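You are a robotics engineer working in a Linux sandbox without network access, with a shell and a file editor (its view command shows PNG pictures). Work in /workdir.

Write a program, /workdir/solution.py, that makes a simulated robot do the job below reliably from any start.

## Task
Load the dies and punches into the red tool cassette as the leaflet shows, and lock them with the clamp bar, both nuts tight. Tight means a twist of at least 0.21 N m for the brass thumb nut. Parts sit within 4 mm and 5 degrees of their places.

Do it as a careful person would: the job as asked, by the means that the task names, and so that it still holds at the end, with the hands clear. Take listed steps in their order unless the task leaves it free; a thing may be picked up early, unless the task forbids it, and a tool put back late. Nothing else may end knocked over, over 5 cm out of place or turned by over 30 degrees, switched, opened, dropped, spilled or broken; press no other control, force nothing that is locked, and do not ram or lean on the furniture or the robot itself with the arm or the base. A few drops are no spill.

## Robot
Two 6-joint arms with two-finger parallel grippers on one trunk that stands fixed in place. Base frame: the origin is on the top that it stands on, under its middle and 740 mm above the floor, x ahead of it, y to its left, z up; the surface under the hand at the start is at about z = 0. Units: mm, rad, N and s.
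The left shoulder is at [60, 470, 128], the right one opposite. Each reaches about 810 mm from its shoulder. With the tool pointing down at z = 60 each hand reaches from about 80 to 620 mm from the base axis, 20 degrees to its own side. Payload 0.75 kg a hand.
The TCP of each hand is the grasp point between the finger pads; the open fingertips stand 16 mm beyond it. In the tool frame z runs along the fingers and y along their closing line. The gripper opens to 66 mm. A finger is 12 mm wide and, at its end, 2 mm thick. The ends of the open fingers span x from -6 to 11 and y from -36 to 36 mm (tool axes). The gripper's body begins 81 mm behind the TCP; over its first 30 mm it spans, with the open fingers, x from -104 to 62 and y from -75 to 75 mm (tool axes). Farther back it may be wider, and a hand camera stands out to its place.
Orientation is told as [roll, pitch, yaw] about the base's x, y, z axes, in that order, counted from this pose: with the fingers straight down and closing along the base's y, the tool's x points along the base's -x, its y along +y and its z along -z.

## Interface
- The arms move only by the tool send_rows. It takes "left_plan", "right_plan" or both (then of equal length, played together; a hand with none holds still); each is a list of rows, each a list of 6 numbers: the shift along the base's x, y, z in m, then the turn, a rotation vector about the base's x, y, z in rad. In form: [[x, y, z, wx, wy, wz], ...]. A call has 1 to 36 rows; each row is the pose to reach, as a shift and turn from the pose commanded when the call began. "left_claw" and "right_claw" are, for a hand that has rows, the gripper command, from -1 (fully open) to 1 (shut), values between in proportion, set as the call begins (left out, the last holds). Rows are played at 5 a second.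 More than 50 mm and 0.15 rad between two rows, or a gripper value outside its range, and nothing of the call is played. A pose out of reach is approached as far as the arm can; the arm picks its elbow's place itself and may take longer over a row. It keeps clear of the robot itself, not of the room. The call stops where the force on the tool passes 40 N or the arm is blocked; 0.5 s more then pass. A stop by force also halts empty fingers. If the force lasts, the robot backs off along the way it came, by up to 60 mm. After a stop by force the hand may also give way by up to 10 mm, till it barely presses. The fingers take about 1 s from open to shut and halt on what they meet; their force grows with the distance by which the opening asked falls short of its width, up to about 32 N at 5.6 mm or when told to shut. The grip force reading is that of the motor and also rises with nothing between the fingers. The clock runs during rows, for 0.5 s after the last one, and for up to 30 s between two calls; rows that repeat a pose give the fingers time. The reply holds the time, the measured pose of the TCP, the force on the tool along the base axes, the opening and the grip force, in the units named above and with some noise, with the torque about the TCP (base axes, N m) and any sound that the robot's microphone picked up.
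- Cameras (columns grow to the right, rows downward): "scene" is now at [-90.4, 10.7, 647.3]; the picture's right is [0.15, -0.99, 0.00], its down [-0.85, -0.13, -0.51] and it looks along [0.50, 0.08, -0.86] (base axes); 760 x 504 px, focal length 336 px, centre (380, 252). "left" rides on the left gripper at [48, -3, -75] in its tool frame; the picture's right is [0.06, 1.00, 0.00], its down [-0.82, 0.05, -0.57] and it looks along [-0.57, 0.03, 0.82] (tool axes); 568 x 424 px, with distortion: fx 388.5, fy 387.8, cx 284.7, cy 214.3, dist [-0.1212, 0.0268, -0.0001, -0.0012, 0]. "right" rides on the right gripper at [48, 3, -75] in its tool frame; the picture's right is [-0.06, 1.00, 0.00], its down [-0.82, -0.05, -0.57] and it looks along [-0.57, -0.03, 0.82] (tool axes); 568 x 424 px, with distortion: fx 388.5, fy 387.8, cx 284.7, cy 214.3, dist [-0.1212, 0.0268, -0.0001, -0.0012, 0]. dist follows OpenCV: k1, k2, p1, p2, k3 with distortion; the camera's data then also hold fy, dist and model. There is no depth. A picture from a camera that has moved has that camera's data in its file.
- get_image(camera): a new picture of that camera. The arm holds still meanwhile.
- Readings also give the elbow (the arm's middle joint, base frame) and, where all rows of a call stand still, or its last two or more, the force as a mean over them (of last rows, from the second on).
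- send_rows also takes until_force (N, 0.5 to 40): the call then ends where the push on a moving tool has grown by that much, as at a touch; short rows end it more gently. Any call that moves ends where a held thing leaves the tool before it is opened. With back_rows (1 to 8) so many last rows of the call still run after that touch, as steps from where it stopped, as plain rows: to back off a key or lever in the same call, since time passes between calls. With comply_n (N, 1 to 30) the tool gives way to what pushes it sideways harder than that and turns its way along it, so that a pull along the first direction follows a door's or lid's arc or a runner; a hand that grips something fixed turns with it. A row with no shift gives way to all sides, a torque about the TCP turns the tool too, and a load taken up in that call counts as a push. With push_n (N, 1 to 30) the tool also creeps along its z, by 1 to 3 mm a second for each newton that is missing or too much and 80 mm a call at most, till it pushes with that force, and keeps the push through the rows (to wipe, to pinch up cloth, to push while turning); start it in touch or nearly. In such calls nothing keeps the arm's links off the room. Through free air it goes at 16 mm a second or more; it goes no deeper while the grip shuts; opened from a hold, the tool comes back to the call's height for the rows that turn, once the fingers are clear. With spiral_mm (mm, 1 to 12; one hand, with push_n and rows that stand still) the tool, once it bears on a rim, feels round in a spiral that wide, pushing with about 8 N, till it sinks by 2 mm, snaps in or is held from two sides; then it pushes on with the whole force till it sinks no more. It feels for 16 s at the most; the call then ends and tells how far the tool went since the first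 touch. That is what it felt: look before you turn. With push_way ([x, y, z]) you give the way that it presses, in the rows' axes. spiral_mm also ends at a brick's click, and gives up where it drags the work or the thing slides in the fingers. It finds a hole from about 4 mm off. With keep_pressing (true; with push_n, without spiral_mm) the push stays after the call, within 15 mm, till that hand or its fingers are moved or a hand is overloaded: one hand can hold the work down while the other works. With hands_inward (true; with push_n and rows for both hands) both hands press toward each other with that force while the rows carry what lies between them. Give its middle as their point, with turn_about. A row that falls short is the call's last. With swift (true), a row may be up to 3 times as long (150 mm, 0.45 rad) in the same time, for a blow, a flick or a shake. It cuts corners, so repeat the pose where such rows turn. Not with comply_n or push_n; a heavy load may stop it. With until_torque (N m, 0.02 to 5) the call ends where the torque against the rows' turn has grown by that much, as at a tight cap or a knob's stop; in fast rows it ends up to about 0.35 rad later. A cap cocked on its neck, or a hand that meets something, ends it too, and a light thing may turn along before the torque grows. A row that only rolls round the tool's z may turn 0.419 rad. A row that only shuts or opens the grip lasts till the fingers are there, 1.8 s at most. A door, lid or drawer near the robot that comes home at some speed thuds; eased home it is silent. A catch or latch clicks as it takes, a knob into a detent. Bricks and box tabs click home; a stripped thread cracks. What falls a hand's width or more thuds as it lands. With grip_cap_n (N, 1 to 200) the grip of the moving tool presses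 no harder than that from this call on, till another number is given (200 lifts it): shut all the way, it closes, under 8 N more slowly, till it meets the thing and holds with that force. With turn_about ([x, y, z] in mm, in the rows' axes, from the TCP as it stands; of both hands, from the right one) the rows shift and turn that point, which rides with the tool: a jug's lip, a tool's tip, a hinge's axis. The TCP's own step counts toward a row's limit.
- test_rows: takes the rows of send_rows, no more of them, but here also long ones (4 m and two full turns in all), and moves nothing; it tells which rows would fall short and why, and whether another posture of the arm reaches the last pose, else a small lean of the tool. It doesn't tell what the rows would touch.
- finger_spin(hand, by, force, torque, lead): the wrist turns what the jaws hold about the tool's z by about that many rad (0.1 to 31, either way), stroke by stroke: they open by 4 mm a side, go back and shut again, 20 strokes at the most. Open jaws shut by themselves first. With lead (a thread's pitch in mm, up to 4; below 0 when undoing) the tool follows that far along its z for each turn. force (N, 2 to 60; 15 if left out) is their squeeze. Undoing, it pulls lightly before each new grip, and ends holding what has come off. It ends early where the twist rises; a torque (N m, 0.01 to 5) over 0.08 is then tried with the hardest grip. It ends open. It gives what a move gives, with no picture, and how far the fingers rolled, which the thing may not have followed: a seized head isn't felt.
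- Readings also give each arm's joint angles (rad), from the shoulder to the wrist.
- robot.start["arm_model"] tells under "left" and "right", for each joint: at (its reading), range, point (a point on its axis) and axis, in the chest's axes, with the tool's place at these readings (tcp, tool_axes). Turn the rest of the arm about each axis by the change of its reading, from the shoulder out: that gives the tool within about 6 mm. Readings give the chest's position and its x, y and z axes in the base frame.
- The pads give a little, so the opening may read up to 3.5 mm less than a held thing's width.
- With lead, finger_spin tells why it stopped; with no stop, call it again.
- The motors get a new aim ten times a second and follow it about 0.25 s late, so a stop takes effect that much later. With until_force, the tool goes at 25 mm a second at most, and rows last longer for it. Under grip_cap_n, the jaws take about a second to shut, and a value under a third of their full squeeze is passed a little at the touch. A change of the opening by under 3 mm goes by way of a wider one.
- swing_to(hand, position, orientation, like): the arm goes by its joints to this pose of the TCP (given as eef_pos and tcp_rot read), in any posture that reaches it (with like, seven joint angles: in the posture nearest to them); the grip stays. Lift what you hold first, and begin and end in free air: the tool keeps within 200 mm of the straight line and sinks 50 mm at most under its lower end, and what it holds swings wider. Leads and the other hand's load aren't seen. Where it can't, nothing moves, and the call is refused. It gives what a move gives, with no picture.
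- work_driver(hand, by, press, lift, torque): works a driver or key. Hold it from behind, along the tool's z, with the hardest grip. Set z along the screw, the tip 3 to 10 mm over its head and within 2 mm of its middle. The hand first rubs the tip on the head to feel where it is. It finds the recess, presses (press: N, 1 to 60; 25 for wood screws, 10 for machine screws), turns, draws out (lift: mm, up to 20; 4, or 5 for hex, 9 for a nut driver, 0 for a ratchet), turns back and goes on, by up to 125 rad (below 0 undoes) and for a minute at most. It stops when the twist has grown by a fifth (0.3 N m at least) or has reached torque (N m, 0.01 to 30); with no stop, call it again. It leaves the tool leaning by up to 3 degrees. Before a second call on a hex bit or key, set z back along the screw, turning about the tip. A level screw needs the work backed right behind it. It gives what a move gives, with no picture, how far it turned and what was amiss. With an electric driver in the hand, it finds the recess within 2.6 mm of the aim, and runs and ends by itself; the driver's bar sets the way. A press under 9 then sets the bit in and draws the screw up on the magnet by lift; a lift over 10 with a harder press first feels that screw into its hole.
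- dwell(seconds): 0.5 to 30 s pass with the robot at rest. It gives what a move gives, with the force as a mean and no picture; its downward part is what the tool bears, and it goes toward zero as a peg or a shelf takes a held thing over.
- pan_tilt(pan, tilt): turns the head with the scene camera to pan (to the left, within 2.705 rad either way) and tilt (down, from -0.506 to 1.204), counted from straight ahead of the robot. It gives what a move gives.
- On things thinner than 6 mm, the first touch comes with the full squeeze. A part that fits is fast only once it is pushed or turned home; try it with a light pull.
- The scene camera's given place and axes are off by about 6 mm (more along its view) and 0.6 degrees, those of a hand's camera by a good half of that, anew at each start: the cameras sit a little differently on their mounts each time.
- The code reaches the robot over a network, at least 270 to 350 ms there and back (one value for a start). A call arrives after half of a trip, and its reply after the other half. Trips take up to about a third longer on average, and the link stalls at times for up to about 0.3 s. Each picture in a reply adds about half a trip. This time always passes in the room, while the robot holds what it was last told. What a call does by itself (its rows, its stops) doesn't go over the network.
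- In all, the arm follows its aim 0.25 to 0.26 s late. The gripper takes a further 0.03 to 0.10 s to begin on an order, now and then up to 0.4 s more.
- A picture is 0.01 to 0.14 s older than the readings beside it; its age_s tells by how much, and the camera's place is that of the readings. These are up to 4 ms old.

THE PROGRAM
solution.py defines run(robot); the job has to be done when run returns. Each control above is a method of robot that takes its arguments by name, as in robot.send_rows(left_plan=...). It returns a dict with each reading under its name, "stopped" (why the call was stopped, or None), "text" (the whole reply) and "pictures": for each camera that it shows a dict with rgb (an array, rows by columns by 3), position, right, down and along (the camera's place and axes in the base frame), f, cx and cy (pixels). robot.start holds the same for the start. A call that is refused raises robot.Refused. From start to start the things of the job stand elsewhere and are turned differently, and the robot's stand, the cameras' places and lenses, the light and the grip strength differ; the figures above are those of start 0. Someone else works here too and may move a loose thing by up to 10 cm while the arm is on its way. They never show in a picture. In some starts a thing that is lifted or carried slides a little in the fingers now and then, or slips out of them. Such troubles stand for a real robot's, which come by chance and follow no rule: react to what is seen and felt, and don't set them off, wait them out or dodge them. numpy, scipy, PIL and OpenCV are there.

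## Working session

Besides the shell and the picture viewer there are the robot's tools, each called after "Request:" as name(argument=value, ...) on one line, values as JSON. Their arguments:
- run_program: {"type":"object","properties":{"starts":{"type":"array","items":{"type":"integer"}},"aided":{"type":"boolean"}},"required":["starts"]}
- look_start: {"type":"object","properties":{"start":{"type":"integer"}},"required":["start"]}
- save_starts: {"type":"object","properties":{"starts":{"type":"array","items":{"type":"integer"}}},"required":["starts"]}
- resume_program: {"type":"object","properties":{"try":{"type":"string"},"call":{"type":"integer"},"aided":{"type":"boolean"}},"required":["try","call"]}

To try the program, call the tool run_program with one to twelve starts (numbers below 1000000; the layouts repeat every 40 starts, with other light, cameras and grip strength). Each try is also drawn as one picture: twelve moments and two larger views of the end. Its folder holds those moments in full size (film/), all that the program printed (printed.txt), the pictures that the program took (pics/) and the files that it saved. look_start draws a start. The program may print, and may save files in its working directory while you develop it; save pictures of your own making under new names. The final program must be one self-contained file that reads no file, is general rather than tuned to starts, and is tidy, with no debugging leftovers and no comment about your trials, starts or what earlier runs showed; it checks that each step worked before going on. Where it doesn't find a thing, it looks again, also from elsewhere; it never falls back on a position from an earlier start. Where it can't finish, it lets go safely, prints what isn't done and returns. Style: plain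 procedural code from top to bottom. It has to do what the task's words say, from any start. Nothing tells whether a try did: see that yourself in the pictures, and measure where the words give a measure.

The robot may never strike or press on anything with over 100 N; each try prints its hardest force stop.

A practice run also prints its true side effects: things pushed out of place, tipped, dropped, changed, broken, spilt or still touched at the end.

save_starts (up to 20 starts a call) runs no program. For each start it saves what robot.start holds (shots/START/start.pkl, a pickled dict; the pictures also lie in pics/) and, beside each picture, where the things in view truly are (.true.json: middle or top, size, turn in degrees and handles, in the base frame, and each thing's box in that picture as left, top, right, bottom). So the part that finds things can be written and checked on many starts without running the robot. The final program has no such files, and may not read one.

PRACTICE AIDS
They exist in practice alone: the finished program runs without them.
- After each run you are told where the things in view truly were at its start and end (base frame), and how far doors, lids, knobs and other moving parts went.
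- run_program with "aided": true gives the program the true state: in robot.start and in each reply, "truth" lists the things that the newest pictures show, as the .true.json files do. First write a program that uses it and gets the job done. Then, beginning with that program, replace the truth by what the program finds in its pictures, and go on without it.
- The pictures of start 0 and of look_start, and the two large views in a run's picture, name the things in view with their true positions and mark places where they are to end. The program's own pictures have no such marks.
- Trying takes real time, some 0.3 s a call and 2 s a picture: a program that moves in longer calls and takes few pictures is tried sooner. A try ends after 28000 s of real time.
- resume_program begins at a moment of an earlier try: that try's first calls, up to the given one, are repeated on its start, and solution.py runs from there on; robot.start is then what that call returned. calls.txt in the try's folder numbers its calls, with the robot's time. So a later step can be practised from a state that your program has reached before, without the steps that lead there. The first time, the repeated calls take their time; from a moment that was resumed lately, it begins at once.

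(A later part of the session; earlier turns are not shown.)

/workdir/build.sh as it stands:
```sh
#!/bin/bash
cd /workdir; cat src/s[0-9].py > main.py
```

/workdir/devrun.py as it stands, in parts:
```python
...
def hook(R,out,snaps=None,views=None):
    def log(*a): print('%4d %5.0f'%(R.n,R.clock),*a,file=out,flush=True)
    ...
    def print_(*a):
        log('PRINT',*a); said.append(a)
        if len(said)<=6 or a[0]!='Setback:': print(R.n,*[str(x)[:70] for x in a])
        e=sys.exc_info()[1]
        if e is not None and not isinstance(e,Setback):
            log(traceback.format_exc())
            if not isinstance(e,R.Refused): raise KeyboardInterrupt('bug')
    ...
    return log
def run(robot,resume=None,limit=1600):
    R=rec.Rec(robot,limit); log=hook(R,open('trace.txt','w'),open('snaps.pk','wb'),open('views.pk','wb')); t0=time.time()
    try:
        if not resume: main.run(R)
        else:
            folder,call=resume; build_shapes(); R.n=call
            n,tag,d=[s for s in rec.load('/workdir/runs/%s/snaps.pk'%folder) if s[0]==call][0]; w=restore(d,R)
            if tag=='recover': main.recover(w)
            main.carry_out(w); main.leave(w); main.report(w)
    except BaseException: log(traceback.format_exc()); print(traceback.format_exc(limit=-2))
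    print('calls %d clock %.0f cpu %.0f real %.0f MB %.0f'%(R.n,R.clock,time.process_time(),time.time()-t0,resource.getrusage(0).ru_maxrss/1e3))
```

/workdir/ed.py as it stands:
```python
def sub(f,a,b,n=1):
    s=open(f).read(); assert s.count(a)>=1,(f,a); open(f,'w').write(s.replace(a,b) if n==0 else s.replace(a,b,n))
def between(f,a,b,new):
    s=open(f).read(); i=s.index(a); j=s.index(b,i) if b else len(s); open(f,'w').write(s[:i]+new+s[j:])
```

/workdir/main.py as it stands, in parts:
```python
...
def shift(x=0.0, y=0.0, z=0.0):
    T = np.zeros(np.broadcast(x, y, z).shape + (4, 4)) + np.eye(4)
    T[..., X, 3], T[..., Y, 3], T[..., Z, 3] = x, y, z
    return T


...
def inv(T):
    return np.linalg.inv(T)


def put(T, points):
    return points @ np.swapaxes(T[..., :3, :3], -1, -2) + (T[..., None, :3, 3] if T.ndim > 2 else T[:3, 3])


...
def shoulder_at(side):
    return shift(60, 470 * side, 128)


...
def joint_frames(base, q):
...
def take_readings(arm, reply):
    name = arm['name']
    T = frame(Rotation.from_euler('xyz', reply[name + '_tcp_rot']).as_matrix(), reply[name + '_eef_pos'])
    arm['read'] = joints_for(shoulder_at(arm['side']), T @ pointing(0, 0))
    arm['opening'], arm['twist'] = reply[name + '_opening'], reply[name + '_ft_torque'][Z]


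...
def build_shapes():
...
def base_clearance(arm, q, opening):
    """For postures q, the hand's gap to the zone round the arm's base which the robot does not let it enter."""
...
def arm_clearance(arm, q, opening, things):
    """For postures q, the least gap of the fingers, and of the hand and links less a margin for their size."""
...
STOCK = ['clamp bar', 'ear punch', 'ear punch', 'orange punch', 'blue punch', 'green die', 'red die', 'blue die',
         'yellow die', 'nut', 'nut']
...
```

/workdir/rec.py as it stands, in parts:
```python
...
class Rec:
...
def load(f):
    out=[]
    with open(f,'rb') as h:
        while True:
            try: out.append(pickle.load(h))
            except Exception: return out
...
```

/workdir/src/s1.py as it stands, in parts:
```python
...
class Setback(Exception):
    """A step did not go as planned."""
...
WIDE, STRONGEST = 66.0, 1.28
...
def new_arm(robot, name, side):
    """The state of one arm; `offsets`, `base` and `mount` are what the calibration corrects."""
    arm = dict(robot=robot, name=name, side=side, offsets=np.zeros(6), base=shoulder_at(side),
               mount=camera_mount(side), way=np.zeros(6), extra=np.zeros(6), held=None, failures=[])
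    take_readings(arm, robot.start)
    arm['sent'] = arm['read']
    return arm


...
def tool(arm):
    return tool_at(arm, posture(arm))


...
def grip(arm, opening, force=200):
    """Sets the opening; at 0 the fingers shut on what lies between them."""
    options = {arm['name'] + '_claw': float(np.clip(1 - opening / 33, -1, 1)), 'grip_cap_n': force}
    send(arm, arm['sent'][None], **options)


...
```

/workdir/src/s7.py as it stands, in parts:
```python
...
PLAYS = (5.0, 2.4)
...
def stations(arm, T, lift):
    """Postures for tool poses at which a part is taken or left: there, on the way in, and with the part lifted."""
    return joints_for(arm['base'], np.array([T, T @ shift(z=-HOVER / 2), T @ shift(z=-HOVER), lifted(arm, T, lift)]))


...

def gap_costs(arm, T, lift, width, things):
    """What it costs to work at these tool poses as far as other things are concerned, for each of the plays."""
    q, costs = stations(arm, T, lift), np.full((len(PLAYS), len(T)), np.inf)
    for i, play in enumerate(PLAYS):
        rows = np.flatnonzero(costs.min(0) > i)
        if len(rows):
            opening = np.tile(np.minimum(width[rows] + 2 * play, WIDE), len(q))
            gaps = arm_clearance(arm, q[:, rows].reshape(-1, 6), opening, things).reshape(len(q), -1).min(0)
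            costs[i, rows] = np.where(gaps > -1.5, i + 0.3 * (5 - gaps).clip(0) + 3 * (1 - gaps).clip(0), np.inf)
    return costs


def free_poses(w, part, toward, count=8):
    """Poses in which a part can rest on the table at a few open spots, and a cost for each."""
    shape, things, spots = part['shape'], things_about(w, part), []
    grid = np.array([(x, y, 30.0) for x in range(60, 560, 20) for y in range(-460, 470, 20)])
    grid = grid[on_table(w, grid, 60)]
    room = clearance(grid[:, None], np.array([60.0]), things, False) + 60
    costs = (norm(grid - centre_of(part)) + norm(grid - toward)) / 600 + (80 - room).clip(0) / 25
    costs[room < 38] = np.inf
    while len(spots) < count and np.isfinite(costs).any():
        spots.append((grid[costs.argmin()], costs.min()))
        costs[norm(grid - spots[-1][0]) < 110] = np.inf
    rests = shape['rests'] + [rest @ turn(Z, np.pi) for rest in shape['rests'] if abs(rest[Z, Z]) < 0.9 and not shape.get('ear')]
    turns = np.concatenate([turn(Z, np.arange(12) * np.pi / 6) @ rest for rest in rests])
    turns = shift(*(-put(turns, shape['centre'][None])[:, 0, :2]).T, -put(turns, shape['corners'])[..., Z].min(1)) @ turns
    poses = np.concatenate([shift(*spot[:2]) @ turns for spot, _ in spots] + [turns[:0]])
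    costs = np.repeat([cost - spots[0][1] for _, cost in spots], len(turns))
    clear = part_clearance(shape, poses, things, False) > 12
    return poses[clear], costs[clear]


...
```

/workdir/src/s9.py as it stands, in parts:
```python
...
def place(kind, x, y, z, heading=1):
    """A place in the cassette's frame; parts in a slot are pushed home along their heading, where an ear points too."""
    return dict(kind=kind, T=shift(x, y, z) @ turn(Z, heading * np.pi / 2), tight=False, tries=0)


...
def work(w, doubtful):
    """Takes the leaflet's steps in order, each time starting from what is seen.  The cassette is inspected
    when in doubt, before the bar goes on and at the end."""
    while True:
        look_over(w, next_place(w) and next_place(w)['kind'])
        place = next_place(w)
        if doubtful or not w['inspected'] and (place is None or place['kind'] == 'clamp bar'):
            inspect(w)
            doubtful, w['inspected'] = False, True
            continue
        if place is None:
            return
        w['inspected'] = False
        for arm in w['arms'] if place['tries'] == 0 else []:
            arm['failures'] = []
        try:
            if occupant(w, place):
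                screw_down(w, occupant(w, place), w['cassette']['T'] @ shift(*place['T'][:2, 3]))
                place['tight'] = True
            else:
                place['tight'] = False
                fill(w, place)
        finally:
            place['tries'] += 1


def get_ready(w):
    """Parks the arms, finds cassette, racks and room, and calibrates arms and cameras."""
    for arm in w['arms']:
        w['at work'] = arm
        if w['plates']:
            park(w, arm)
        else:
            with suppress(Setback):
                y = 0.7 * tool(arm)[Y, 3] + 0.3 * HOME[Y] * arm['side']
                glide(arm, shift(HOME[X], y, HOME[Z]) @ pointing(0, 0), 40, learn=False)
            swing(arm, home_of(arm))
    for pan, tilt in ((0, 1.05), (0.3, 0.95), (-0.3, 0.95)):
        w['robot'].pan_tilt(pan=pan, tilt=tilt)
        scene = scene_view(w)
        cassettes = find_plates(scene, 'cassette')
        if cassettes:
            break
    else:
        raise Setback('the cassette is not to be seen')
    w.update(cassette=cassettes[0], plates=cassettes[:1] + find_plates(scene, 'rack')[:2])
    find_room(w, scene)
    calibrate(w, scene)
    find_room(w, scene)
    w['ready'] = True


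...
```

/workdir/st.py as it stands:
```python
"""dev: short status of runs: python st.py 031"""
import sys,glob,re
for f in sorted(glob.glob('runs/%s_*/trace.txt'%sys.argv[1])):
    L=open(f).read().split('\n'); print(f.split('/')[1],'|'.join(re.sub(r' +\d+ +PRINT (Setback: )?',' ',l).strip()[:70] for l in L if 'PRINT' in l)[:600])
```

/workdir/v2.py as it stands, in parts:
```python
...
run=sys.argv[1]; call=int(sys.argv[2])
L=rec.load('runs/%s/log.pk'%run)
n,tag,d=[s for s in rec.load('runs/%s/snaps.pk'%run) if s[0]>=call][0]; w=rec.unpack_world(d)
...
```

```bash
cd /workdir && python - <<'E'
import rec,numpy as np
from main import *
build_shapes(); np.set_printoptions(precision=1,suppress=True,linewidth=200)
for run,n,name,side in (('031_start113',178,'right',-1),('032_start137',232,'left',1),('032_start137',257,'left',1),('032_start138',291,'left',1)):
    L=rec.load('runs/%s/log.pk'%run); t=L[n][2]['text']; i=t.index('hand out of'); print(t[i+50:i+170].split('\n')[0])
    arm=dict(name=name,side=side,offsets=np.zeros(6),base=shoulder_at(side)); take_readings(arm,L[n][2])
    q=arm['read']; print(q.round(2).tolist(),base_clearance(arm,q[None],36))
    F=joint_frames(shift(z=128),arm['read']); T=F[-1]
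    for p in [(0,0,0),(-120,0,-96),(-120,0,-140),(5,88,-105),(5,-88,-105),(62,0,-72),(0,43,-50),(0,-43,-50)]:
        P=put(T,np.array(p,float)); print('  ',p,P,'r %.0f'%np.hypot(*P[:2]), put(inv(F[0]),P))
E
cat self6.py | head -60
```

```text
n: row 3 (row 3: the arm would meet the robot's body; short by 6.0 mm and 0.0 rad)
[0.34, -0.46, 2.69, 0.32, 0.92, 1.72] [2.9]
   (0, 0, 0) [136.2 100.8  47.5] r 169 [161.8  50.2 -80.5]
   (-120, 0, -96) [140.5 -39.  111.2] r 146 [119.8 -83.2 -16.8]
   (-120, 0, -140) [143.3 -49.7 153.8] r 152 [118.8 -94.3  25.8]
   (5, 88, -105) [230.7  80.2 144.7] r 244 [244.2  -0.5  16.7]
   (5, -88, -105) [ 55.   79.9 156. ] r 97 [78.3 57.2 28. ]
   (62, 0, -72) [141.6 143.4 132.3] r 201 [181.   88.6   4.3]
   (0, 43, -50) [182.2  88.7  93.1] r 203 [201.3  23.5 -34.9]
   (0, -43, -50) [96.4 88.5 98.6] r 131 [120.2  51.7 -29.4]
n: row 1 (row 1: the arm would meet the robot's body; short by 4.0 mm and 0.0 rad)
[-1.29, -0.56, 2.67, -0.29, 1.1, -1.11] [6.4]
   (0, 0, 0) [ -11.3 -147.4   67.3] r 148 [138.5 -51.6 -60.7]
   (-120, 0, -96) [ 129.5 -149.5  128.7] r 198 [179.5  83.1   0.7]
   (-120, 0, -140) [ 141.  -148.3  171.2] r 205 [181.5  94.5  43.2]
   (5, 88, -105) [ 14.  -56.5 166.8] r 58 [58.2 -2.2 38.8]
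   (5, -88, -105) [   8.6 -232.3  173.1] r 232 [225.6 -56.   45.1]
   (62, 0, -72) [ -52.3 -143.1  152.9] r 152 [123.  -89.9  24.9]
   (0, 43, -50) [   3.1 -103.1  114. ] r 103 [ 99.9 -25.6 -14. ]
   (0, -43, -50) [   0.4 -189.   117.1] r 189 [181.8 -51.9 -10.9]
n: row 2 (row 2: the arm would meet the robot's body; short by 4.0 mm and 0.0 rad)
[-1.31, -0.58, 2.67, -0.3, 1.11, 2.0] [6.7]
   (0, 0, 0) [ -16.2 -146.8   69.7] r 148 [137.9 -53.  -58.3]
   (-120, 0, -96) [-106.2 -140.   194.1] r 176 [ 108.4 -138.3   66.1]
   (-120, 0, -140) [ -94.5 -138.8  236.5] r 168 [ 110.2 -126.6  108.5]
   (5, 88, -105) [  14.3 -232.   172.7] r 232 [228.  -45.2  44.7]
   (5, -88, -105) [ 19.  -56.2 166.4] r 59 [59.2  4.1 38.4]
   (62, 0, -72) [  62.7 -147.   122.6] r 160 [158.1  23.3  -5.4]
   (0, 43, -50) [  -4.  -188.4  119.4] r 188 [181.2 -51.8  -8.6]
   (0, -43, -50) [  -1.7 -102.5  116.3] r 102 [ 98.7 -27.7 -11.7]
n: row 4 (row 4: the arm would meet the robot's body; short by 6.0 mm and 0.0 rad)
[-0.27, -0.23, 2.52, -0.32, 1.3, -0.45] [4.6]
   (0, 0, 0) [115.5 -95.3  63. ] r 150 [136.8 -60.9 -65. ]
   (-120, 0, -96) [258.6 -44.1  85.9] r 262 [260.9  26.7 -42.1]
   (-120, 0, -140) [279.1 -35.9 124. ] r 281 [278.5  40.1  -4. ]
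   (5, 88, -105) [131.    5.9 154.2] r 131 [124.6  40.7  26.2]
   (5, -88, -105) [ 189.6 -160.   158.5] r 248 [ 225.5 -103.4   30.5]
   (62, 0, -72) [ 98.2 -99.  156.4] r 139 [121.1 -69.1  28.4]
   (0, 43, -50) [124.4 -45.4 105.2] r 132 [132.1 -10.5 -22.8]
   (0, -43, -50) [ 153.1 -126.5  107.3] r 199 [181.4 -80.9 -20.7]
from dv import *
build_shapes(); good,bad=pickle.load(open('/tmp/self.pk','rb'))
own=lambda side,q: norm(joint_frames(shoulder_at(side),q)[5][:2,3])>230
arm=dict(offsets=np.zeros(6),base=shoulder_at(1))
B=[b for b in bad if own(*b[:2]) and b[1][2]>1.9]; Q=np.array([b[1] for b in B]); sh=np.array([b[2] for b in B])
g=base_clearance(arm,Q,66); r=arm_clearance(arm,Q,66,[new_thing('arm base',shift(60,470))]); print(np.sort(r+sh*.5)[::-1][:14].round())
for i in np.argsort(-r-sh*.5)[:4]: print(Q[i],g[i].round(),r[i].round(),sh[i])
G=np.array([q for s,q in good]); print(np.sort(base_clearance(arm,G,66))[:40:2].round())
print(base_clearance(arm,np.array([[-.421,-.283,2.601,.351,1.119,.674]]),49.5))
```

```bash
cd /workdir && python - <<'E'
from ed import *
between('src/s7.py','def gap_costs','def free_poses','''def gap_costs(arm, T, lift, width, things):
    """What it costs to work at these tool poses as far as other things are concerned, for each of the plays."""
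    q, costs = stations(arm, T, lift), np.full((len(PLAYS), len(T)), np.inf)
    for i, play in enumerate(PLAYS):
        rows = np.flatnonzero(costs.min(0) > i)
        if len(rows):
            where = arm, q[:, rows].reshape(-1, 6), np.tile(np.minimum(width[rows] + 2 * play, WIDE), len(q))
            gaps = arm_clearance(*where, things).reshape(len(q), -1).min(0)
            base_gaps = base_clearance(*where).reshape(len(q), -1).min(0)
            squeeze = 0.3 * (5 - gaps).clip(0) + 3 * (1 - gaps).clip(0) + 0.4 * (8 - base_gaps).clip(0)
            costs[i, rows] = np.where(gaps > -arm['overlap'], i + squeeze, np.inf)
    return costs


''')
sub('src/s1.py',"held=None, failures=[])","held=None, failures=[], overlap=1.5)")
sub('src/s9.py',"""        for arm in w['arms'] if place['tries'] == 0 else []:
            arm['failures'] = []
""","""        for arm in w['arms']:
            arm.update(overlap=min(1.5 + place['tries'] / 2, 5), failures=arm['failures'] if place['tries'] else [])
""")
sub('devrun.py',"def run(robot,resume=None,limit=1600):\n    R=rec.Rec(robot,limit); log=hook(R,open('trace.txt','w'),open('snaps.pk','wb'),open('views.pk','wb')); t0=time.time()\n",
'''def dropper(R,log,p):
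    keep=main.follow; r=np.random.default_rng(int(abs(R.start['left_eef_pos'][0])*100)); done=[]
    def follow_(arm,path,learn=True):
        who=sys._getframe(1).f_code.co_name,sys._getframe(2).f_code.co_name
        if arm['held'] and who==('travel','set_down') and done.count(arm['held']['kind'])<STOCK.count(arm['held']['kind']) and r.random()<p:
            done.append(arm['held']['kind']); k=r.integers(len(path))+1; keep(arm,path[:k],learn); grip(arm,arm['opening']+5); R.dwell(seconds=1.0)
            log('TESTDROP',arm['held']['kind'],tool(arm)[:3,3]); raise Setback('test drop')
        return keep(arm,path,learn)
    main.follow=follow_
def run(robot,resume=None,limit=1600,drops=0):
    R=rec.Rec(robot,limit); log=hook(R,open('trace.txt','w'),open('snaps.pk','wb'),open('views.pk','wb')); t0=time.time()
    if drops: dropper(R,log,drops)
''')
sub('devrun.py',"if len(said)<=6 or a[0]!='Setback:': print(R.n,*[str(x)[:70] for x in a])","if sum(s[0]==a[0] for s in said)<=(3 if a[0]=='Setback:' else 1): print(R.n,*[str(x)[:60] for x in a])")
E
grep -n "def unpack_world" -A12 rec.py; grep -n "def pack_world" -A8 rec.py
```

```text
61:def unpack_world(d,robot=None):
62-    if 'plates' not in d: d=dict(d,plates=[d['cassette']]+d['racks'],lost=[])
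63-    w={k:[unpack_thing(t) for t in d[k]] for k in ('room','plates','parts','unknown','lost')}; w.update(table=unpack_thing(d['table']),cassette=w['plates'][0],ready=True,inspected=False); w['given up']=[]; w['scene error']=d['scene error']
64-    w['arms']=[dict({'failures':[]}|a,robot=robot,held=a['held'] and unpack_thing(a['held'])) for a in d['arms']]; w['robot']=robot; w['at work']=None; return w
58:def pack_world(w):
59-    d={k:[pack_thing(t) for t in w[k]] for k in ('room','plates','parts','unknown','lost')}; d.update({k:pack_thing(w[k]) for k in ('table',)}); d['scene error']=w['scene error']
60-    d['arms']=[{k:(v if k!='held' or v is None else pack_thing(v)) for k,v in a.items() if k!='robot'} for a in w['arms']]; return d
61-def unpack_world(d,robot=None):
62-    if 'plates' not in d: d=dict(d,plates=[d['cassette']]+d['racks'],lost=[])
63-    w={k:[unpack_thing(t) for t in d[k]] for k in ('room','plates','parts','unknown','lost')}; w.update(table=unpack_thing(d['table']),cassette=w['plates'][0],ready=True,inspected=False); w['given up']=[]; w['scene error']=d['scene error']
64-    w['arms']=[dict({'failures':[]}|a,robot=robot,held=a['held'] and unpack_thing(a['held'])) for a in d['arms']]; w['robot']=robot; w['at work']=None; return w
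```

```bash
cd /workdir && sed -i "s/dict({'failures':\[\]}|a,/dict({'failures':[],'overlap':1.5}|a,/" rec.py && ./build.sh && export OMP_NUM_THREADS=1 && python tdrop.py x 125 176 && cat > solution.py <<'E'
import sys; sys.path.insert(0,'/workdir')
import devrun
def run(robot): devrun.run(robot,limit=1800,drops=0.55)
E
```

```text
125 4s green die    c=[348.2 106.3  19.8] tilt  90.0 yaw  128.5 gap 8 rack *gdL89/26:6.8 gdL37/26:3.6
176 5s orange punch c=[-14.2 -83.2  17.3] tilt  90.0 yaw  -64.3 gap 0 pole *opR104/36:11.8 opL52/26:4.0
```

Request:
run_program(starts=[141,142,143,145,147,148,149,151,152,155,157,158], aided=true)

```text
start 141: the program ran to its end; ended at 2310 s after 926 calls; force stops 0; side effects: tl bar was dropped, not set down; tl die3 was dropped, not set down; tl punch1 was dropped, not set down; picture: runs/033_start141/film.png
truly, at the start (base frame, mm): green-banded die middle [505.0, 320.0, 30.0], turned -11.0 degrees; red-banded die middle [97.0, 63.0, 30.0], turned 91.0 degrees; blue-banded die middle [244.0, 165.0, 30.0], turned 159.0 degrees; yellow-banded die middle [365.0, 170.0, 30.0], turned 114.0 degrees; ear punch middle [423.0, -287.0, 40.0], turned -26.0 degrees; orange-banded punch middle [151.0, -61.0, 40.0], turned 23.0 degrees; blue-banded punch middle [365.0, -367.0, 40.0], turned -62.0 degrees; ear punch middle [282.0, -192.0, 40.0], turned -10.0 degrees; clamp bar middle [377.0, -68.0, 47.0], turned -102.0 degrees; brass thumb nut middle [-29.0, 164.0, 9.0], turned -27.0 degrees; brass thumb nut middle [72.0, -98.0, 9.0], turned 142.0 degrees; leaflet middle [574.0, 31.0, 133.0], turned -91.0 degrees
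truly, at the end (base frame, mm): green-banded die middle [208.0, 31.0, 40.0], turned -90.0 degrees; red-banded die middle [208.0, 1.0, 40.0], turned -90.0 degrees; blue-banded die middle [208.0, -34.0, 40.0], turned -90.0 degrees; yellow-banded die middle [208.0, -75.0, 40.0], turned 90.0 degrees; ear punch middle [272.0, -77.0, 50.0], turned -90.0 degrees; orange-banded punch middle [272.0, -7.0, 50.0], turned -90.0 degrees; blue-banded punch middle [272.0, -38.0, 50.0], turned -89.0 degrees; ear punch middle [272.0, 37.0, 50.0], turned 90.0 degrees; clamp bar middle [240.0, -19.0, 79.0], turned -90.0 degrees; brass thumb nut middle [240.0, 98.0, 49.0], turned -111.0 degrees; brass thumb nut middle [240.0, -138.0, 49.0], turned -155.0 degrees; ring binder middle [570.0, 510.0, 159.0], turned -88.0 degrees
136 Setback: test drop
164 Setback: test drop
214 Setback: test drop
926 All parts are in the cassette and both nuts are tight.
calls 926 clock 2309 cpu 174 real 2372 MB 349

start 142: the program ran to its end; ended at 2738 s after 1084 calls; force stops 0; side effects: none; picture: runs/033_start142/film.png
truly, at the start (base frame, mm): green-banded die middle [400.0, 369.0, 30.0], turned -20.0 degrees; red-banded die middle [413.0, 424.0, 30.0], turned -85.0 degrees; blue-banded die middle [378.0, 161.0, 30.0], turned 73.0 degrees; yellow-banded die middle [160.0, -42.0, 30.0], turned 82.0 degrees; ear punch middle [412.0, -463.0, 14.0], turned -137.0 degrees; orange-banded punch middle [62.0, -69.0, 40.0], turned -60.0 degrees; blue-banded punch middle [167.0, -335.0, 40.0], turned -26.0 degrees; ear punch middle [68.0, -319.0, 40.0], turned -44.0 degrees; clamp bar middle [458.0, 156.0, 47.0], turned -89.0 degrees; brass thumb nut middle [395.0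, -164.0, 9.0], turned -155.0 degrees; brass thumb nut middle [130.0, 135.0, 9.0], turned 149.0 degrees; leaflet middle [628.0, 23.0, 133.0], turned -95.0 degrees
truly, at the end (base frame, mm): green-banded die middle [258.0, 31.0, 40.0], turned -90.0 degrees; red-banded die middle [258.0, 1.0, 40.0], turned 90.0 degrees; blue-banded die middle [258.0, -35.0, 40.0], turned -90.0 degrees; yellow-banded die middle [258.0, -76.0, 40.0], turned -90.0 degrees; ear punch middle [322.0, -75.0, 50.0], turned -90.0 degrees; orange-banded punch middle [322.0, -7.0, 50.0], turned 90.0 degrees; blue-banded punch middle [322.0, -36.0, 50.0], turned -90.0 degrees; ear punch middle [322.0, 37.0, 50.0], turned 90.0 degrees; clamp bar middle [290.0, -20.0, 79.0], turned -90.0 degrees; brass thumb nut middle [290.0, -138.0, 49.0], turned -148.0 degrees; brass thumb nut middle [290.0, 98.0, 49.0], turned -63.0 degrees; ring binder middle [620.0, 510.0, 159.0], turned -88.0 degrees
113 Setback: test drop
138 Setback: test drop
230 Setback: test drop
1084 All parts are in the cassette and both nuts are tight.
calls 1084 clock 2737 cpu 292 real 2992 MB 316

start 143: the program ran to its end; ended at 1733 s after 689 calls; force stops 0; side effects: none; picture: runs/033_start143/film.png
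truly, at the start (base frame, mm): green-banded die middle [397.0, 12.0, 30.0], turned -67.0 degrees; red-banded die middle [176.0, 194.0, 30.0], turned -124.0 degrees; blue-banded die middle [159.0, 116.0, 30.0], turned 103.0 degrees; yellow-banded die middle [93.0, 302.0, 30.0], turned 78.0 degrees; ear punch middle [124.0, -142.0, 40.0], turned 154.0 degrees; orange-banded punch middle [149.0, -231.0, 40.0], turned 61.0 degrees; blue-banded punch middle [486.0, -366.0, 40.0], turned 92.0 degrees; ear punch middle [348.0, -500.0, 40.0], turned 108.0 degrees; clamp bar middle [430.0, 219.0, 47.0], turned -73.0 degrees; brass thumb nut middle [194.0, 406.0, 9.0], turned -93.0 degrees; brass thumb nut middle [112.0, -55.0, 9.0], turned 34.0 degrees; leaflet middle [625.0, -117.0, 133.0], turned -95.0 degrees
truly, at the end (base frame, mm): green-banded die middle [258.0, -19.0, 40.0], turned -90.0 degrees; red-banded die middle [258.0, -49.0, 40.0], turned -90.0 degrees; blue-banded die middle [258.0, -84.0, 40.0], turned -90.0 degrees; yellow-banded die middle [258.0, -126.0, 40.0], turned -90.0 degrees; ear punch middle [322.0, -13.0, 50.0], turned 90.0 degrees; orange-banded punch middle [322.0, -57.0, 50.0], turned -90.0 degrees; blue-banded punch middle [322.0, -87.0, 50.0], turned -90.0 degrees; ear punch middle [322.0, -127.0, 50.0], turned -90.0 degrees; clamp bar middle [215.0, 172.0, 24.0], turned -79.0 degrees; brass thumb nut middle [194.0, 406.0, 9.0], turned -93.0 degrees; brass thumb nut middle [112.0, -55.0, 9.0], turned 34.0 degrees; ring binder middle [620.0, 460.0, 159.0], turned -88.0 degrees
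110 Setback: test drop
138 Setback: test drop
243 Setback: test drop
689 Not done: clamp bar
calls 689 clock 1733 cpu 135 real 1757 MB 313

start 145: the program ran to its end; ended at 2142 s after 866 calls; force stops 0; side effects: none; picture: runs/033_start145/film.png
truly, at the start (base frame, mm): green-banded die middle [289.0, 400.0, 30.0], turned 41.0 degrees; red-banded die middle [124.0, 120.0, 30.0], turned -171.0 degrees; blue-banded die middle [379.0, 171.0, 30.0], turned 94.0 degrees; yellow-banded die middle [364.0, 257.0, 30.0], turned 107.0 degrees; ear punch middle [100.0, -319.0, 40.0], turned -106.0 degrees; orange-banded punch middle [465.0, -331.0, 40.0], turned -153.0 degrees; blue-banded punch middle [384.0, -297.0, 40.0], turned -13.0 degrees; ear punch middle [120.0, -104.0, 40.0], turned -146.0 degrees; clamp bar middle [347.0, -42.0, 47.0], turned -91.0 degrees; brass thumb nut middle [83.0, 249.0, 9.0], turned 158.0 degrees; brass thumb nut middle [145.0, -7.0, 9.0], turned -167.0 degrees; leaflet middle [578.0, -66.0, 133.0], turned -96.0 degrees; ring binder middle [570.0, 510.0, 159.0], turned -88.0 degrees
truly, at the end (base frame, mm): green-banded die middle [208.0, 31.0, 40.0], turned -90.0 degrees; red-banded die middle [208.0, 1.0, 40.0], turned -90.0 degrees; blue-banded die middle [208.0, -34.0, 40.0], turned -90.0 degrees; yellow-banded die middle [208.0, -76.0, 40.0], turned 90.0 degrees; ear punch middle [272.0, -76.0, 50.0], turned -90.0 degrees; orange-banded punch middle [272.0, -7.0, 50.0], turned -90.0 degrees; blue-banded punch middle [272.0, -37.0, 50.0], turned -90.0 degrees; ear punch middle [272.0, 37.0, 50.0], turned 90.0 degrees; clamp bar middle [240.0, -20.0, 79.0], turned -90.0 degrees; brass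 thumb nut middle [240.0, 98.0, 49.0], turned -145.0 degrees; brass thumb nut middle [240.0, -138.0, 49.0], turned -124.0 degrees; ring binder middle [570.0, 510.0, 159.0], turned -88.0 degrees
136 Setback: test drop
269 Setback: test drop
346 Setback: test drop
866 All parts are in the cassette and both nuts are tight.
calls 866 clock 2141 cpu 156 real 2182 MB 291

start 147: the program ran to its end; ended at 2295 s after 943 calls; force stops 0; side effects: none; picture: runs/033_start147/film.png
truly, at the start (base frame, mm): green-banded die middle [414.0, 436.0, 30.0], turned -51.0 degrees; red-banded die middle [188.0, 341.0, 30.0], turned 24.0 degrees; blue-banded die middle [399.0, 249.0, 30.0], turned -74.0 degrees; yellow-banded die middle [437.0, 360.0, 30.0], turned 92.0 degrees; ear punch middle [98.0, -268.0, 40.0], turned 108.0 degrees; orange-banded punch middle [205.0, -96.0, 40.0], turned -89.0 degrees; blue-banded punch middle [481.0, -273.0, 40.0], turned -179.0 degrees; ear punch middle [397.0, -396.0, 14.0], turned -103.0 degrees; clamp bar middle [402.0, 16.0, 47.0], turned -89.0 degrees; brass thumb nut middle [471.0, 96.0, 9.0], turned 71.0 degrees; brass thumb nut middle [450.0, -184.0, 9.0], turned 123.0 degrees; leaflet middle [635.0, 34.0, 133.0], turned -88.0 degrees
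truly, at the end (base frame, mm): green-banded die middle [258.0, 81.0, 40.0], turned -90.0 degrees; red-banded die middle [258.0, 51.0, 40.0], turned 90.0 degrees; blue-banded die middle [258.0, 16.0, 40.0], turned 90.0 degrees; yellow-banded die middle [258.0, -25.0, 40.0], turned 90.0 degrees; ear punch middle [322.0, 87.0, 50.0], turned 90.0 degrees; orange-banded punch middle [322.0, 44.0, 50.0], turned -90.0 degrees; blue-banded punch middle [322.0, 13.0, 50.0], turned 90.0 degrees; ear punch middle [322.0, -27.0, 50.0], turned -90.0 degrees; clamp bar middle [291.0, 29.0, 79.0], turned -90.0 degrees; brass thumb nut middle [290.0, 148.0, 49.0], turned 86.0 degrees; brass thumb nut middle [290.0, -88.0, 49.0], turned -61.0 degrees; ring binder middle [620.0, 560.0, 159.0], turned -88.0 degrees
131 Setback: test drop
159 Setback: test drop
233 Setback: test drop
943 All parts are in the cassette and both nuts are tight.
calls 943 clock 2294 cpu 168 real 2356 MB 295

start 148: the program ran to its end; ended at 2115 s after 892 calls; force stops 0; side effects: none; picture: runs/033_start148/film.png
truly, at the start (base frame, mm): green-banded die middle [438.0, 212.0, 30.0], turned -107.0 degrees; red-banded die middle [508.0, 381.0, 30.0], turned -172.0 degrees; blue-banded die middle [134.0, 119.0, 30.0], turned -32.0 degrees; yellow-banded die middle [37.0, 297.0, 30.0], turned 10.0 degrees; ear punch middle [413.0, -173.0, 40.0], turned 100.0 degrees; orange-banded punch middle [170.0, -306.0, 40.0], turned -40.0 degrees; blue-banded punch middle [472.0, -258.0, 40.0], turned 75.0 degrees; ear punch middle [479.0, -317.0, 40.0], turned 16.0 degrees; clamp bar middle [430.0, 13.0, 47.0], turned -86.0 degrees; brass thumb nut middle [203.0, 263.0,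 9.0], turned -114.0 degrees; brass thumb nut middle [60.0, -143.0, 9.0], turned 113.0 degrees; leaflet middle [628.0, 86.0, 133.0], turned -78.0 degrees
truly, at the end (base frame, mm): green-banded die middle [258.0, 81.0, 40.0], turned -90.0 degrees; red-banded die middle [258.0, 51.0, 40.0], turned 90.0 degrees; blue-banded die middle [258.0, 16.0, 40.0], turned -90.0 degrees; yellow-banded die middle [258.0, -26.0, 40.0], turned -90.0 degrees; ear punch middle [322.0, 87.0, 50.0], turned 90.0 degrees; orange-banded punch middle [322.0, 44.0, 50.0], turned 90.0 degrees; blue-banded punch middle [322.0, 14.0, 50.0], turned 90.0 degrees; ear punch middle [322.0, -26.0, 50.0], turned -90.0 degrees; clamp bar middle [290.0, 29.0, 79.0], turned -90.0 degrees; brass thumb nut middle [290.0, 148.0, 49.0], turned -48.0 degrees; brass thumb nut middle [290.0, -88.0, 49.0], turned -165.0 degrees; ring binder middle [620.0, 560.0, 159.0], turned -88.0 degrees
134 Setback: test drop
164 Setback: test drop
296 Setback: test drop
892 All parts are in the cassette and both nuts are tight.
calls 892 clock 2114 cpu 166 real 2215 MB 316

start 149: the program ran to its end; ended at 2585 s after 1017 calls; force stops 2, the hardest at 40 N; side effects: none; picture: runs/033_start149/film.png
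truly, at the start (base frame, mm): green-banded die middle [181.0, 371.0, 30.0], turned 14.0 degrees; red-banded die middle [462.0, 291.0, 30.0], turned -40.0 degrees; blue-banded die middle [67.0, 187.0, 30.0], turned -139.0 degrees; yellow-banded die middle [562.0, 298.0, 30.0], turned 118.0 degrees; ear punch middle [286.0, -246.0, 40.0], turned -111.0 degrees; orange-banded punch middle [445.0, -311.0, 40.0], turned -82.0 degrees; blue-banded punch middle [432.0, -129.0, 40.0], turned 21.0 degrees; ear punch middle [177.0, -294.0, 40.0], turned 106.0 degrees; clamp bar middle [438.0, 109.0, 47.0], turned 100.0 degrees; brass thumb nut middle [143.0, 139.0, 9.0], turned 27.0 degrees; brass thumb nut middle [142.0, -107.0, 9.0], turned 140.0 degrees; leaflet middle [624.0, -97.0, 133.0], turned -88.0 degrees; ring binder middle [620.0, 460.0, 159.0], turned -88.0 degrees
truly, at the end (base frame, mm): green-banded die middle [258.0, -19.0, 40.0], turned 90.0 degrees; red-banded die middle [258.0, -49.0, 40.0], turned -90.0 degrees; blue-banded die middle [258.0, -84.0, 40.0], turned -90.0 degrees; yellow-banded die middle [258.0, -126.0, 40.0], turned 90.0 degrees; ear punch middle [322.0, -13.0, 50.0], turned 90.0 degrees; orange-banded punch middle [322.0, -56.0, 50.0], turned 90.0 degrees; blue-banded punch middle [322.0, -87.0, 50.0], turned -90.0 degrees; ear punch middle [322.0, -127.0, 50.0], turned -90.0 degrees; clamp bar middle [290.0, -69.0, 79.0], turned 90.0 degrees; brass thumb nut middle [290.0, 48.0, 49.0], turned 78.0 degrees; brass thumb nut middle [290.0, -188.0, 49.0], turned 173.0 degrees; ring binder middle [620.0, 460.0, 159.0], turned -88.0 degrees
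157 Setback: test drop
260 Setback: test drop
287 Setback: stopped in row 3 (left hand): the force on the tool passed i
1017 All parts are in the cassette and both nuts are tight.
calls 1017 clock 2584 cpu 230 real 2782 MB 313

start 151: the program ran to its end; ended at 2464 s after 1016 calls; force stops 0; side effects: none; picture: runs/033_start151/film.png
truly, at the start (base frame, mm): green-banded die middle [425.0, 231.0, 30.0], turned 104.0 degrees; red-banded die middle [246.0, 197.0, 30.0], turned -130.0 degrees; blue-banded die middle [41.0, 219.0, 30.0], turned 24.0 degrees; yellow-banded die middle [173.0, 59.0, 30.0], turned -45.0 degrees; ear punch middle [92.0, -315.0, 40.0], turned -168.0 degrees; orange-banded punch middle [430.0, -203.0, 40.0], turned 18.0 degrees; blue-banded punch middle [169.0, -214.0, 40.0], turned 102.0 degrees; ear punch middle [98.0, -138.0, 40.0], turned -106.0 degrees; clamp bar middle [404.0, 37.0, 47.0], turned -91.0 degrees; brass thumb nut middle [492.0, 321.0, 9.0], turned 87.0 degrees; brass thumb nut middle [180.0, -13.0, 9.0], turned -76.0 degrees; leaflet middle [601.0, -63.0, 133.0], turned -93.0 degrees
truly, at the end (base frame, mm): green-banded die middle [258.0, 81.0, 40.0], turned 90.0 degrees; red-banded die middle [258.0, 51.0, 40.0], turned 90.0 degrees; blue-banded die middle [258.0, 16.0, 40.0], turned 90.0 degrees; yellow-banded die middle [258.0, -25.0, 40.0], turned -90.0 degrees; ear punch middle [322.0, -27.0, 50.0], turned -90.0 degrees; orange-banded punch middle [322.0, 44.0, 50.0], turned 90.0 degrees; blue-banded punch middle [322.0, 14.0, 50.0], turned -90.0 degrees; ear punch middle [322.0, 87.0, 50.0], turned 90.0 degrees; clamp bar middle [290.0, 30.0, 79.0], turned -90.0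 degrees; brass thumb nut middle [290.0, 148.0, 49.0], turned 51.0 degrees; brass thumb nut middle [290.0, -88.0, 49.0], turned -4.0 degrees; ring binder middle [620.0, 560.0, 159.0], turned -88.0 degrees
136 Setback: test drop
164 Setback: test drop
276 Setback: test drop
1016 All parts are in the cassette and both nuts are tight.
calls 1016 clock 2463 cpu 189 real 2677 MB 320

start 152: the program ran to its end; ended at 6493 s after 1778 calls; force stops 0; side effects: none; picture: runs/033_start152/film.png
truly, at the start (base frame, mm): green-banded die middle [465.0, 47.0, 30.0], turned -91.0 degrees; red-banded die middle [82.0, 162.0, 30.0], turned 88.0 degrees; blue-banded die middle [350.0, 372.0, 17.0], turned -1.0 degrees; yellow-banded die middle [191.0, 76.0, 30.0], turned -109.0 degrees; ear punch middle [343.0, -535.0, 40.0], turned -159.0 degrees; orange-banded punch middle [133.0, -242.0, 40.0], turned -78.0 degrees; blue-banded punch middle [439.0, -266.0, 40.0], turned -35.0 degrees; ear punch middle [155.0, -90.0, 40.0], turned -82.0 degrees; clamp bar middle [395.0, -89.0, 47.0], turned -89.0 degrees; brass thumb nut middle [396.0, 95.0, 9.0], turned 49.0 degrees; brass thumb nut middle [174.0, -298.0, 9.0], turned -177.0 degrees; leaflet middle [602.0, -58.0, 133.0], turned -90.0 degrees
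truly, at the end (base frame, mm): green-banded die middle [258.0, -19.0, 40.0], turned -90.0 degrees; red-banded die middle [258.0, -49.0, 40.0], turned 90.0 degrees; blue-banded die middle [258.0, -84.0, 40.0], turned 90.0 degrees; yellow-banded die middle [258.0, -124.0, 40.0], turned -90.0 degrees; ear punch middle [322.0, -126.0, 50.0], turned -90.0 degrees; orange-banded punch middle [322.0, -56.0, 50.0], turned 90.0 degrees; blue-banded punch middle [322.0, -86.0, 50.0], turned -90.0 degrees; ear punch middle [322.0, -13.0, 50.0], turned 90.0 degrees; clamp bar middle [407.0, -399.0, 24.0], turned -152.0 degrees; brass thumb nut middle [396.0, 95.0, 9.0], turned 49.0 degrees; brass thumb nut middle [174.0, -298.0, 9.0], turned -177.0 degrees; ring binder middle [620.0, 460.0, 159.0], turned -88.0 degrees
130 Setback: test drop
160 Setback: test drop
206 Setback: there is no way to bring the ear punch to its place
1778 Not done: clamp bar
calls 1778 clock 6492 cpu 1799 real 6591 MB 324

start 155: the program ran to its end; ended at 3256 s after 1432 calls; force stops 0; side effects: none; picture: runs/033_start155/film.png
truly, at the start (base frame, mm): green-banded die middle [436.0, 282.0, 30.0], turned -152.0 degrees; red-banded die middle [160.0, 304.0, 30.0], turned 92.0 degrees; blue-banded die middle [327.0, 544.0, 30.0], turned -50.0 degrees; yellow-banded die middle [375.0, 189.0, 30.0], turned -150.0 degrees; ear punch middle [350.0, -379.0, 14.0], turned -7.0 degrees; orange-banded punch middle [470.0, -270.0, 40.0], turned 166.0 degrees; blue-banded punch middle [498.0, -193.0, 40.0], turned 83.0 degrees; ear punch middle [416.0, 28.0, 40.0], turned -165.0 degrees; clamp bar middle [151.0, 15.0, 47.0], turned -68.0 degrees; brass thumb nut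 middle [424.0, 410.0, 9.0], turned -97.0 degrees; brass thumb nut middle [159.0, -252.0, 9.0], turned -95.0 degrees; leaflet middle [611.0, 146.0, 133.0], turned -81.0 degrees
truly, at the end (base frame, mm): green-banded die middle [258.0, 131.0, 40.0], turned -90.0 degrees; red-banded die middle [258.0, 101.0, 40.0], turned -90.0 degrees; blue-banded die middle [258.0, 66.0, 40.0], turned 90.0 degrees; yellow-banded die middle [134.0, 39.0, 15.0], turned 60.0 degrees; ear punch middle [322.0, 23.0, 50.0], turned -90.0 degrees; orange-banded punch middle [322.0, 93.0, 50.0], turned 90.0 degrees; blue-banded punch middle [322.0, 61.0, 50.0], turned 90.0 degrees; ear punch middle [322.0, 137.0, 50.0], turned 90.0 degrees; clamp bar middle [290.0, 80.0, 79.0], turned -90.0 degrees; brass thumb nut middle [298.0, 265.0, 9.0], turned 5.0 degrees; brass thumb nut middle [159.0, -252.0, 9.0], turned -95.0 degrees; ring binder middle [620.0, 610.0, 159.0], turned -88.0 degrees
111 Setback: test drop
140 Setback: test drop
142 Setback: stopped in row 1 (left hand): the held thing left the tool; 
1432 Not done: yellow die
calls 1432 clock 3255 cpu 292 real 3660 MB 311

start 157: the program ran to its end; ended at 3068 s after 1222 calls; force stops 0; side effects: none; picture: runs/033_start157/film.png
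truly, at the start (base frame, mm): green-banded die middle [204.0, 358.0, 30.0], turned -173.0 degrees; red-banded die middle [424.0, 403.0, 30.0], turned 120.0 degrees; blue-banded die middle [201.0, 132.0, 30.0], turned -173.0 degrees; yellow-banded die middle [442.0, 221.0, 30.0], turned 116.0 degrees; ear punch middle [151.0, -52.0, 40.0], turned -15.0 degrees; orange-banded punch middle [407.0, -319.0, 40.0], turned 146.0 degrees; blue-banded punch middle [154.0, -265.0, 40.0], turned -64.0 degrees; ear punch middle [413.0, -504.0, 14.0], turned -156.0 degrees; clamp bar middle [430.0, -3.0, 47.0], turned 71.0 degrees; brass thumb nut middle [159.0, 12.0, 9.0], turned -108.0 degrees; brass thumb nut middle [455.0, -201.0, 9.0], turned 140.0 degrees; leaflet middle [634.0, -31.0, 133.0], turned -97.0 degrees
truly, at the end (base frame, mm): green-banded die middle [258.0, -19.0, 40.0], turned 90.0 degrees; red-banded die middle [258.0, -49.0, 40.0], turned 90.0 degrees; blue-banded die middle [258.0, -84.0, 40.0], turned -90.0 degrees; yellow-banded die middle [258.0, -126.0, 40.0], turned 90.0 degrees; ear punch middle [322.0, -13.0, 50.0], turned 90.0 degrees; orange-banded punch middle [322.0, -56.0, 50.0], turned -90.0 degrees; blue-banded punch middle [322.0, -88.0, 50.0], turned 90.0 degrees; ear punch middle [322.0, -127.0, 50.0], turned -90.0 degrees; clamp bar middle [291.0, -70.0, 79.0], turned -90.0 degrees; brass thumb nut middle [290.0, 48.0, 49.0], turned -50.0 degrees; brass thumb nut middle [290.0, -188.0, 49.0], turned -155.0 degrees; ring binder middle [620.0, 460.0, 159.0], turned -88.0 degrees
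121 Setback: test drop
167 Setback: test drop
252 Setback: test drop
1222 All parts are in the cassette and both nuts are tight.
calls 1222 clock 3068 cpu 227 real 3157 MB 302

start 158: the program ran to its end; ended at 2721 s after 1016 calls; force stops 0; side effects: none; picture: runs/033_start158/film.png
truly, at the start (base frame, mm): green-banded die middle [351.0, 166.0, 30.0], turned 90.0 degrees; red-banded die middle [257.0, 490.0, 30.0], turned 2.0 degrees; blue-banded die middle [111.0, 217.0, 30.0], turned 96.0 degrees; yellow-banded die middle [348.0, 489.0, 17.0], turned -31.0 degrees; ear punch middle [406.0, -234.0, 40.0], turned -79.0 degrees; orange-banded punch middle [397.0, -348.0, 40.0], turned -119.0 degrees; blue-banded punch middle [154.0, -259.0, 40.0], turned -179.0 degrees; ear punch middle [115.0, -151.0, 40.0], turned 38.0 degrees; clamp bar middle [377.0, -3.0, 47.0], turned 72.0 degrees; brass thumb nut middle [-52.0, 186.0, 9.0], turned 142.0 degrees; brass thumb nut middle [118.0, -22.0, 9.0], turned 15.0 degrees; leaflet middle [591.0, -32.0, 133.0], turned -80.0 degrees
truly, at the end (base frame, mm): green-banded die middle [208.0, 81.0, 40.0], turned 90.0 degrees; red-banded die middle [208.0, 51.0, 40.0], turned -90.0 degrees; blue-banded die middle [208.0, 16.0, 40.0], turned 90.0 degrees; yellow-banded die middle [208.0, -25.0, 40.0], turned 90.0 degrees; ear punch middle [272.0, -26.0, 50.0], turned -90.0 degrees; orange-banded punch middle [272.0, 43.0, 50.0], turned -90.0 degrees; blue-banded punch middle [272.0, 13.0, 50.0], turned 89.0 degrees; ear punch middle [272.0, 87.0, 50.0], turned 90.0 degrees; clamp bar middle [240.0, 29.0, 79.0], turned 90.0 degrees; brass thumb nut middle [240.0, 148.0, 49.0],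 turned 147.0 degrees; brass thumb nut middle [240.0, -88.0, 49.0], turned -172.0 degrees; ring binder middle [570.0, 560.0, 159.0], turned -88.0 degrees
113 Setback: test drop
142 Setback: test drop
256 Setback: test drop
1016 All parts are in the cassette and both nuts are tight.
calls 1016 clock 2721 cpu 443 real 3048 MB 346
```

```bash
cd /workdir; python st.py 033 | sed 's/test drop/TD/g' | cut -c1-420; grep -v "  fit \|feel True\|in hand True\|^.\{14\} [a-z ]* *c=" runs/033_start143/trace.txt | cut -c1-210 | awk '$1>=560' | head -50
```

```text
033_start141 136 TD|164 TD|214 TD|278 TD|360 TD|386 stopped in row 1 (left hand): the held thing left the tool; the co|496 TD|602 TD|629 TD|781 TD|926 All parts are in the cassette and both nuts are tight.
033_start142 113 TD|138 TD|230 TD|366 TD|489 TD|608 stopped in row 1 (right hand): the held thing left the tool; the c|714 TD|768 TD|797 TD|1084 All parts are in the cassette and both nuts are tight.
033_start143 110 TD|138 TD|243 TD|378 TD|450 TD|532 the clamp bar is not where it was|556 the fingers do not hold the clamp bar|582 the fingers do not hold the clamp bar|602 the clamp bar is not where it was|627 the fingers do not hold the clamp bar|648 the clamp bar is not where it was|672 the fingers do not hold the clamp bar|689 Not done: clamp bar|689 Not done: nut|689 Not done: nut
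033_start145 136 TD|269 TD|346 TD|402 TD|506 TD|866 All parts are in the cassette and both nuts are tight.
033_start147 131 TD|159 TD|233 TD|345 TD|396 TD|487 the blue die is not where it was|722 TD|751 TD|943 All parts are in the cassette and both nuts are tight.
033_start148 134 TD|164 TD|296 TD|377 TD|436 TD|484 the blue die is not where it was|892 All parts are in the cassette and both nuts are tight.
033_start149 157 TD|260 TD|287 stopped in row 3 (left hand): the force on the tool passed its lim|290 stopped in row 4 (left hand): the force on the tool passed its lim|421 TD|536 TD|653 the clamp bar is not where it was|833 TD|862 TD|1017 All parts are in the cassette and both nuts are tight.
033_start151 136 TD|164 TD|276 TD|325 TD|389 TD|490 TD|580 TD|609 TD|636 stopped in row 9 (left hand): the held thing left the tool; the co|663 stopped in row 7 (left hand): the held thing left the tool; the co|818 the nut is not where it was|1016 All parts are in the cassette and both nuts are tight.
033_start152 130 TD|160 TD|206 there is no way to bring the ear punch to its place|219 there is no way to bring the ear punch to its place|232 there is no way to bring the ear punch to its place|269 the ear punch is not where it was|352 TD|499 no blue punch is to be found|638 no blue punch is to be found|780 no blue punch is to be found|914 no blue punch is to be found|1052 no blue punch is to be found|1247 TD|1325 T
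033_start155 111 TD|140 TD|142 stopped in row 1 (left hand): the held thing left the tool; the co|259 TD|318 TD|468 TD|531 the blue die is not where it was|650 TD|680 TD|763 the yellow die does not go in|799 TD|881 the yellow die does not go in|968 the yellow die does not go in|1057 the yellow die does not go in|1146 the yellow die does not go in|1234 the yellow die does not go in|1322 the yellow die does not go in|1
033_start157 121 TD|167 TD|252 TD|310 TD|358 stopped in row 1 (right hand): the held thing left the tool; the c|420 stopped in row 7 (left hand): the held thing left the tool; the co|449 TD|547 TD|649 TD|677 stopped in row 19 (left hand): the held thing left the tool; the c|735 TD|819 TD|926 the nut is not where it was|1077 TD|1222 All parts are in the cassette and both nuts are tight.
033_start158 113 TD|142 TD|256 TD|423 the green die is not where it was|454 TD|579 stopped in row 11 (left hand): the held thing left the tool; the c|610 TD|683 the clamp bar is not where it was|711 TD|867 the nut is not where it was|1016 All parts are in the cassette and both nuts are tight.
 567  1393   spot [174.97 170.84] 3 clamp bar    c=[124.  170.5  13.3] tilt  96.7 yaw  -78.5 score 173 seen 560 sh [0.48 0.   0.63] cpu 1
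 567  1393 look_over: had 10 now 11 unknown [array([252., 171.]), array([ 666., -546.])]
 572  1408 inspect
 574  1413 look_over: had 11 now 11 unknown [array([252., 171.]), array([ 666., -546.])]
 574  1413 PLAN clamp bar    c=[124.  170.5  13.3] tilt  96.7 yaw  -78.5 score left cost 14.7 theta 60 width 9.8 open 19.8 last False -> c=[120. 220.  46.] tilt   0.0 yaw   60.0 cpu 2
 582  1434 PRINT Setback: the fingers do not hold the clamp bar
 582  1434 RECOVER left clamp bar [130.1  206.34  21.15]
 592  1461   spot [175.   170.64] 3 clamp bar    c=[124.2 170.1  13.1] tilt  96.7 yaw  -78.5 score 176 seen 556 sh [0.49 0.   0.64] cpu 1
 592  1461 look_over: had 10 now 11 unknown [array([252., 171.]), array([ 666., -546.])]
 597  1475 inspect
 599  1480 look_over: had 11 now 11 unknown [array([252., 171.]), array([ 666., -546.])]
 599  1480 PLAN clamp bar    c=[124.2 170.1  13.1] tilt  96.7 yaw  -78.5 score left cost 14.9 theta 45 width 9.8 open 19.8 last False -> c=[120. 220.  46.] tilt   0.0 yaw   60.0 cpu 2
 602  1490 PRINT Setback: the clamp bar is not where it was
 602  1490 RECOVER left None [ 89.61 196.47  58.51]
 611  1516   spot [174.97 170.67] 3 clamp bar    c=[126.9 157.7  13.2] tilt  96.7 yaw  -78.5 score 209 seen 584 sh [0.53 0.   0.66] cpu 1
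 611  1516 look_over: had 10 now 11 unknown [array([252., 171.]), array([ 666., -546.])]
 616  1531 inspect
 618  1536 look_over: had 11 now 11 unknown [array([252., 171.]), array([ 666., -546.])]
 618  1536 PLAN clamp bar    c=[126.9 157.7  13.2] tilt  96.7 yaw  -78.5 score left cost 15.3 theta 60 width 9.8 open 19.8 last False -> c=[120. 220.  46.] tilt   0.0 yaw   60.0 cpu 2
 627  1558 PRINT Setback: the fingers do not hold the clamp bar
 627  1558 RECOVER left clamp bar [131.62 193.93  21.15]
 638  1588   spot [174.99 170.6 ] 3 clamp bar    c=[124.2 170.6  13.3] tilt  96.7 yaw  -78.5 score 175 seen 563 sh [0.48 0.   0.63] cpu 1
 638  1588 look_over: had 10 now 11 unknown [array([252., 171.]), array([ 666., -546.])]
 643  1603 inspect
 645  1608 look_over: had 11 now 11 unknown [array([252., 171.]), array([ 666., -546.])]
 645  1608 PLAN clamp bar    c=[124.2 170.6  13.3] tilt  96.7 yaw  -78.5 score left cost 15.9 theta 45 width 9.8 open 19.8 last False -> c=[120. 220.  46.] tilt   0.0 yaw   60.0 cpu 2
 648  1618 PRINT Setback: the clamp bar is not where it was
 648  1618 RECOVER left None [ 90.1  196.94  57.7 ]
 657  1644   spot [174.98 170.62] 3 clamp bar    c=[127.  157.4  13.2] tilt  96.7 yaw  -78.5 score 208 seen 584 sh [0.52 0.   0.66] cpu 1
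 657  1644 look_over: had 10 now 11 unknown [array([252., 171.]), array([ 666., -546.])]
 662  1659 inspect
 664  1665 look_over: had 11 now 11 unknown [array([252., 171.]), array([ 666., -546.])]
 664  1665 PLAN clamp bar    c=[127.  157.4  13.2] tilt  96.7 yaw  -78.5 score left cost 17.4 theta 45 width 9.8 open 19.8 last False -> c=[120. 220.  46.] tilt   0.0 yaw   60.0 cpu 2
 672  1684 PRINT Setback: the fingers do not hold the clamp bar
 672  1684 RECOVER left clamp bar [136.03 194.17  21.72]
 682  1710   spot [174.97 170.84] 3 clamp bar    c=[124.2 170.1  13.1] tilt  96.6 yaw  -78.5 score 173 seen 560 sh [0.48 0.   0.63] cpu 1
 682  1710 look_over: had 10 now 11 unknown [array([252., 171.]), array([ 666., -546.])]
 687  1726 inspect
 689  1733 look_over: had 11 now 11 unknown [array([252., 171.]), array([ 666., -546.])]
 689  1733 PRINT Not done: clamp bar
 689  1733 PRINT Not done: nut
 689  1733 PRINT Not done: nut
```

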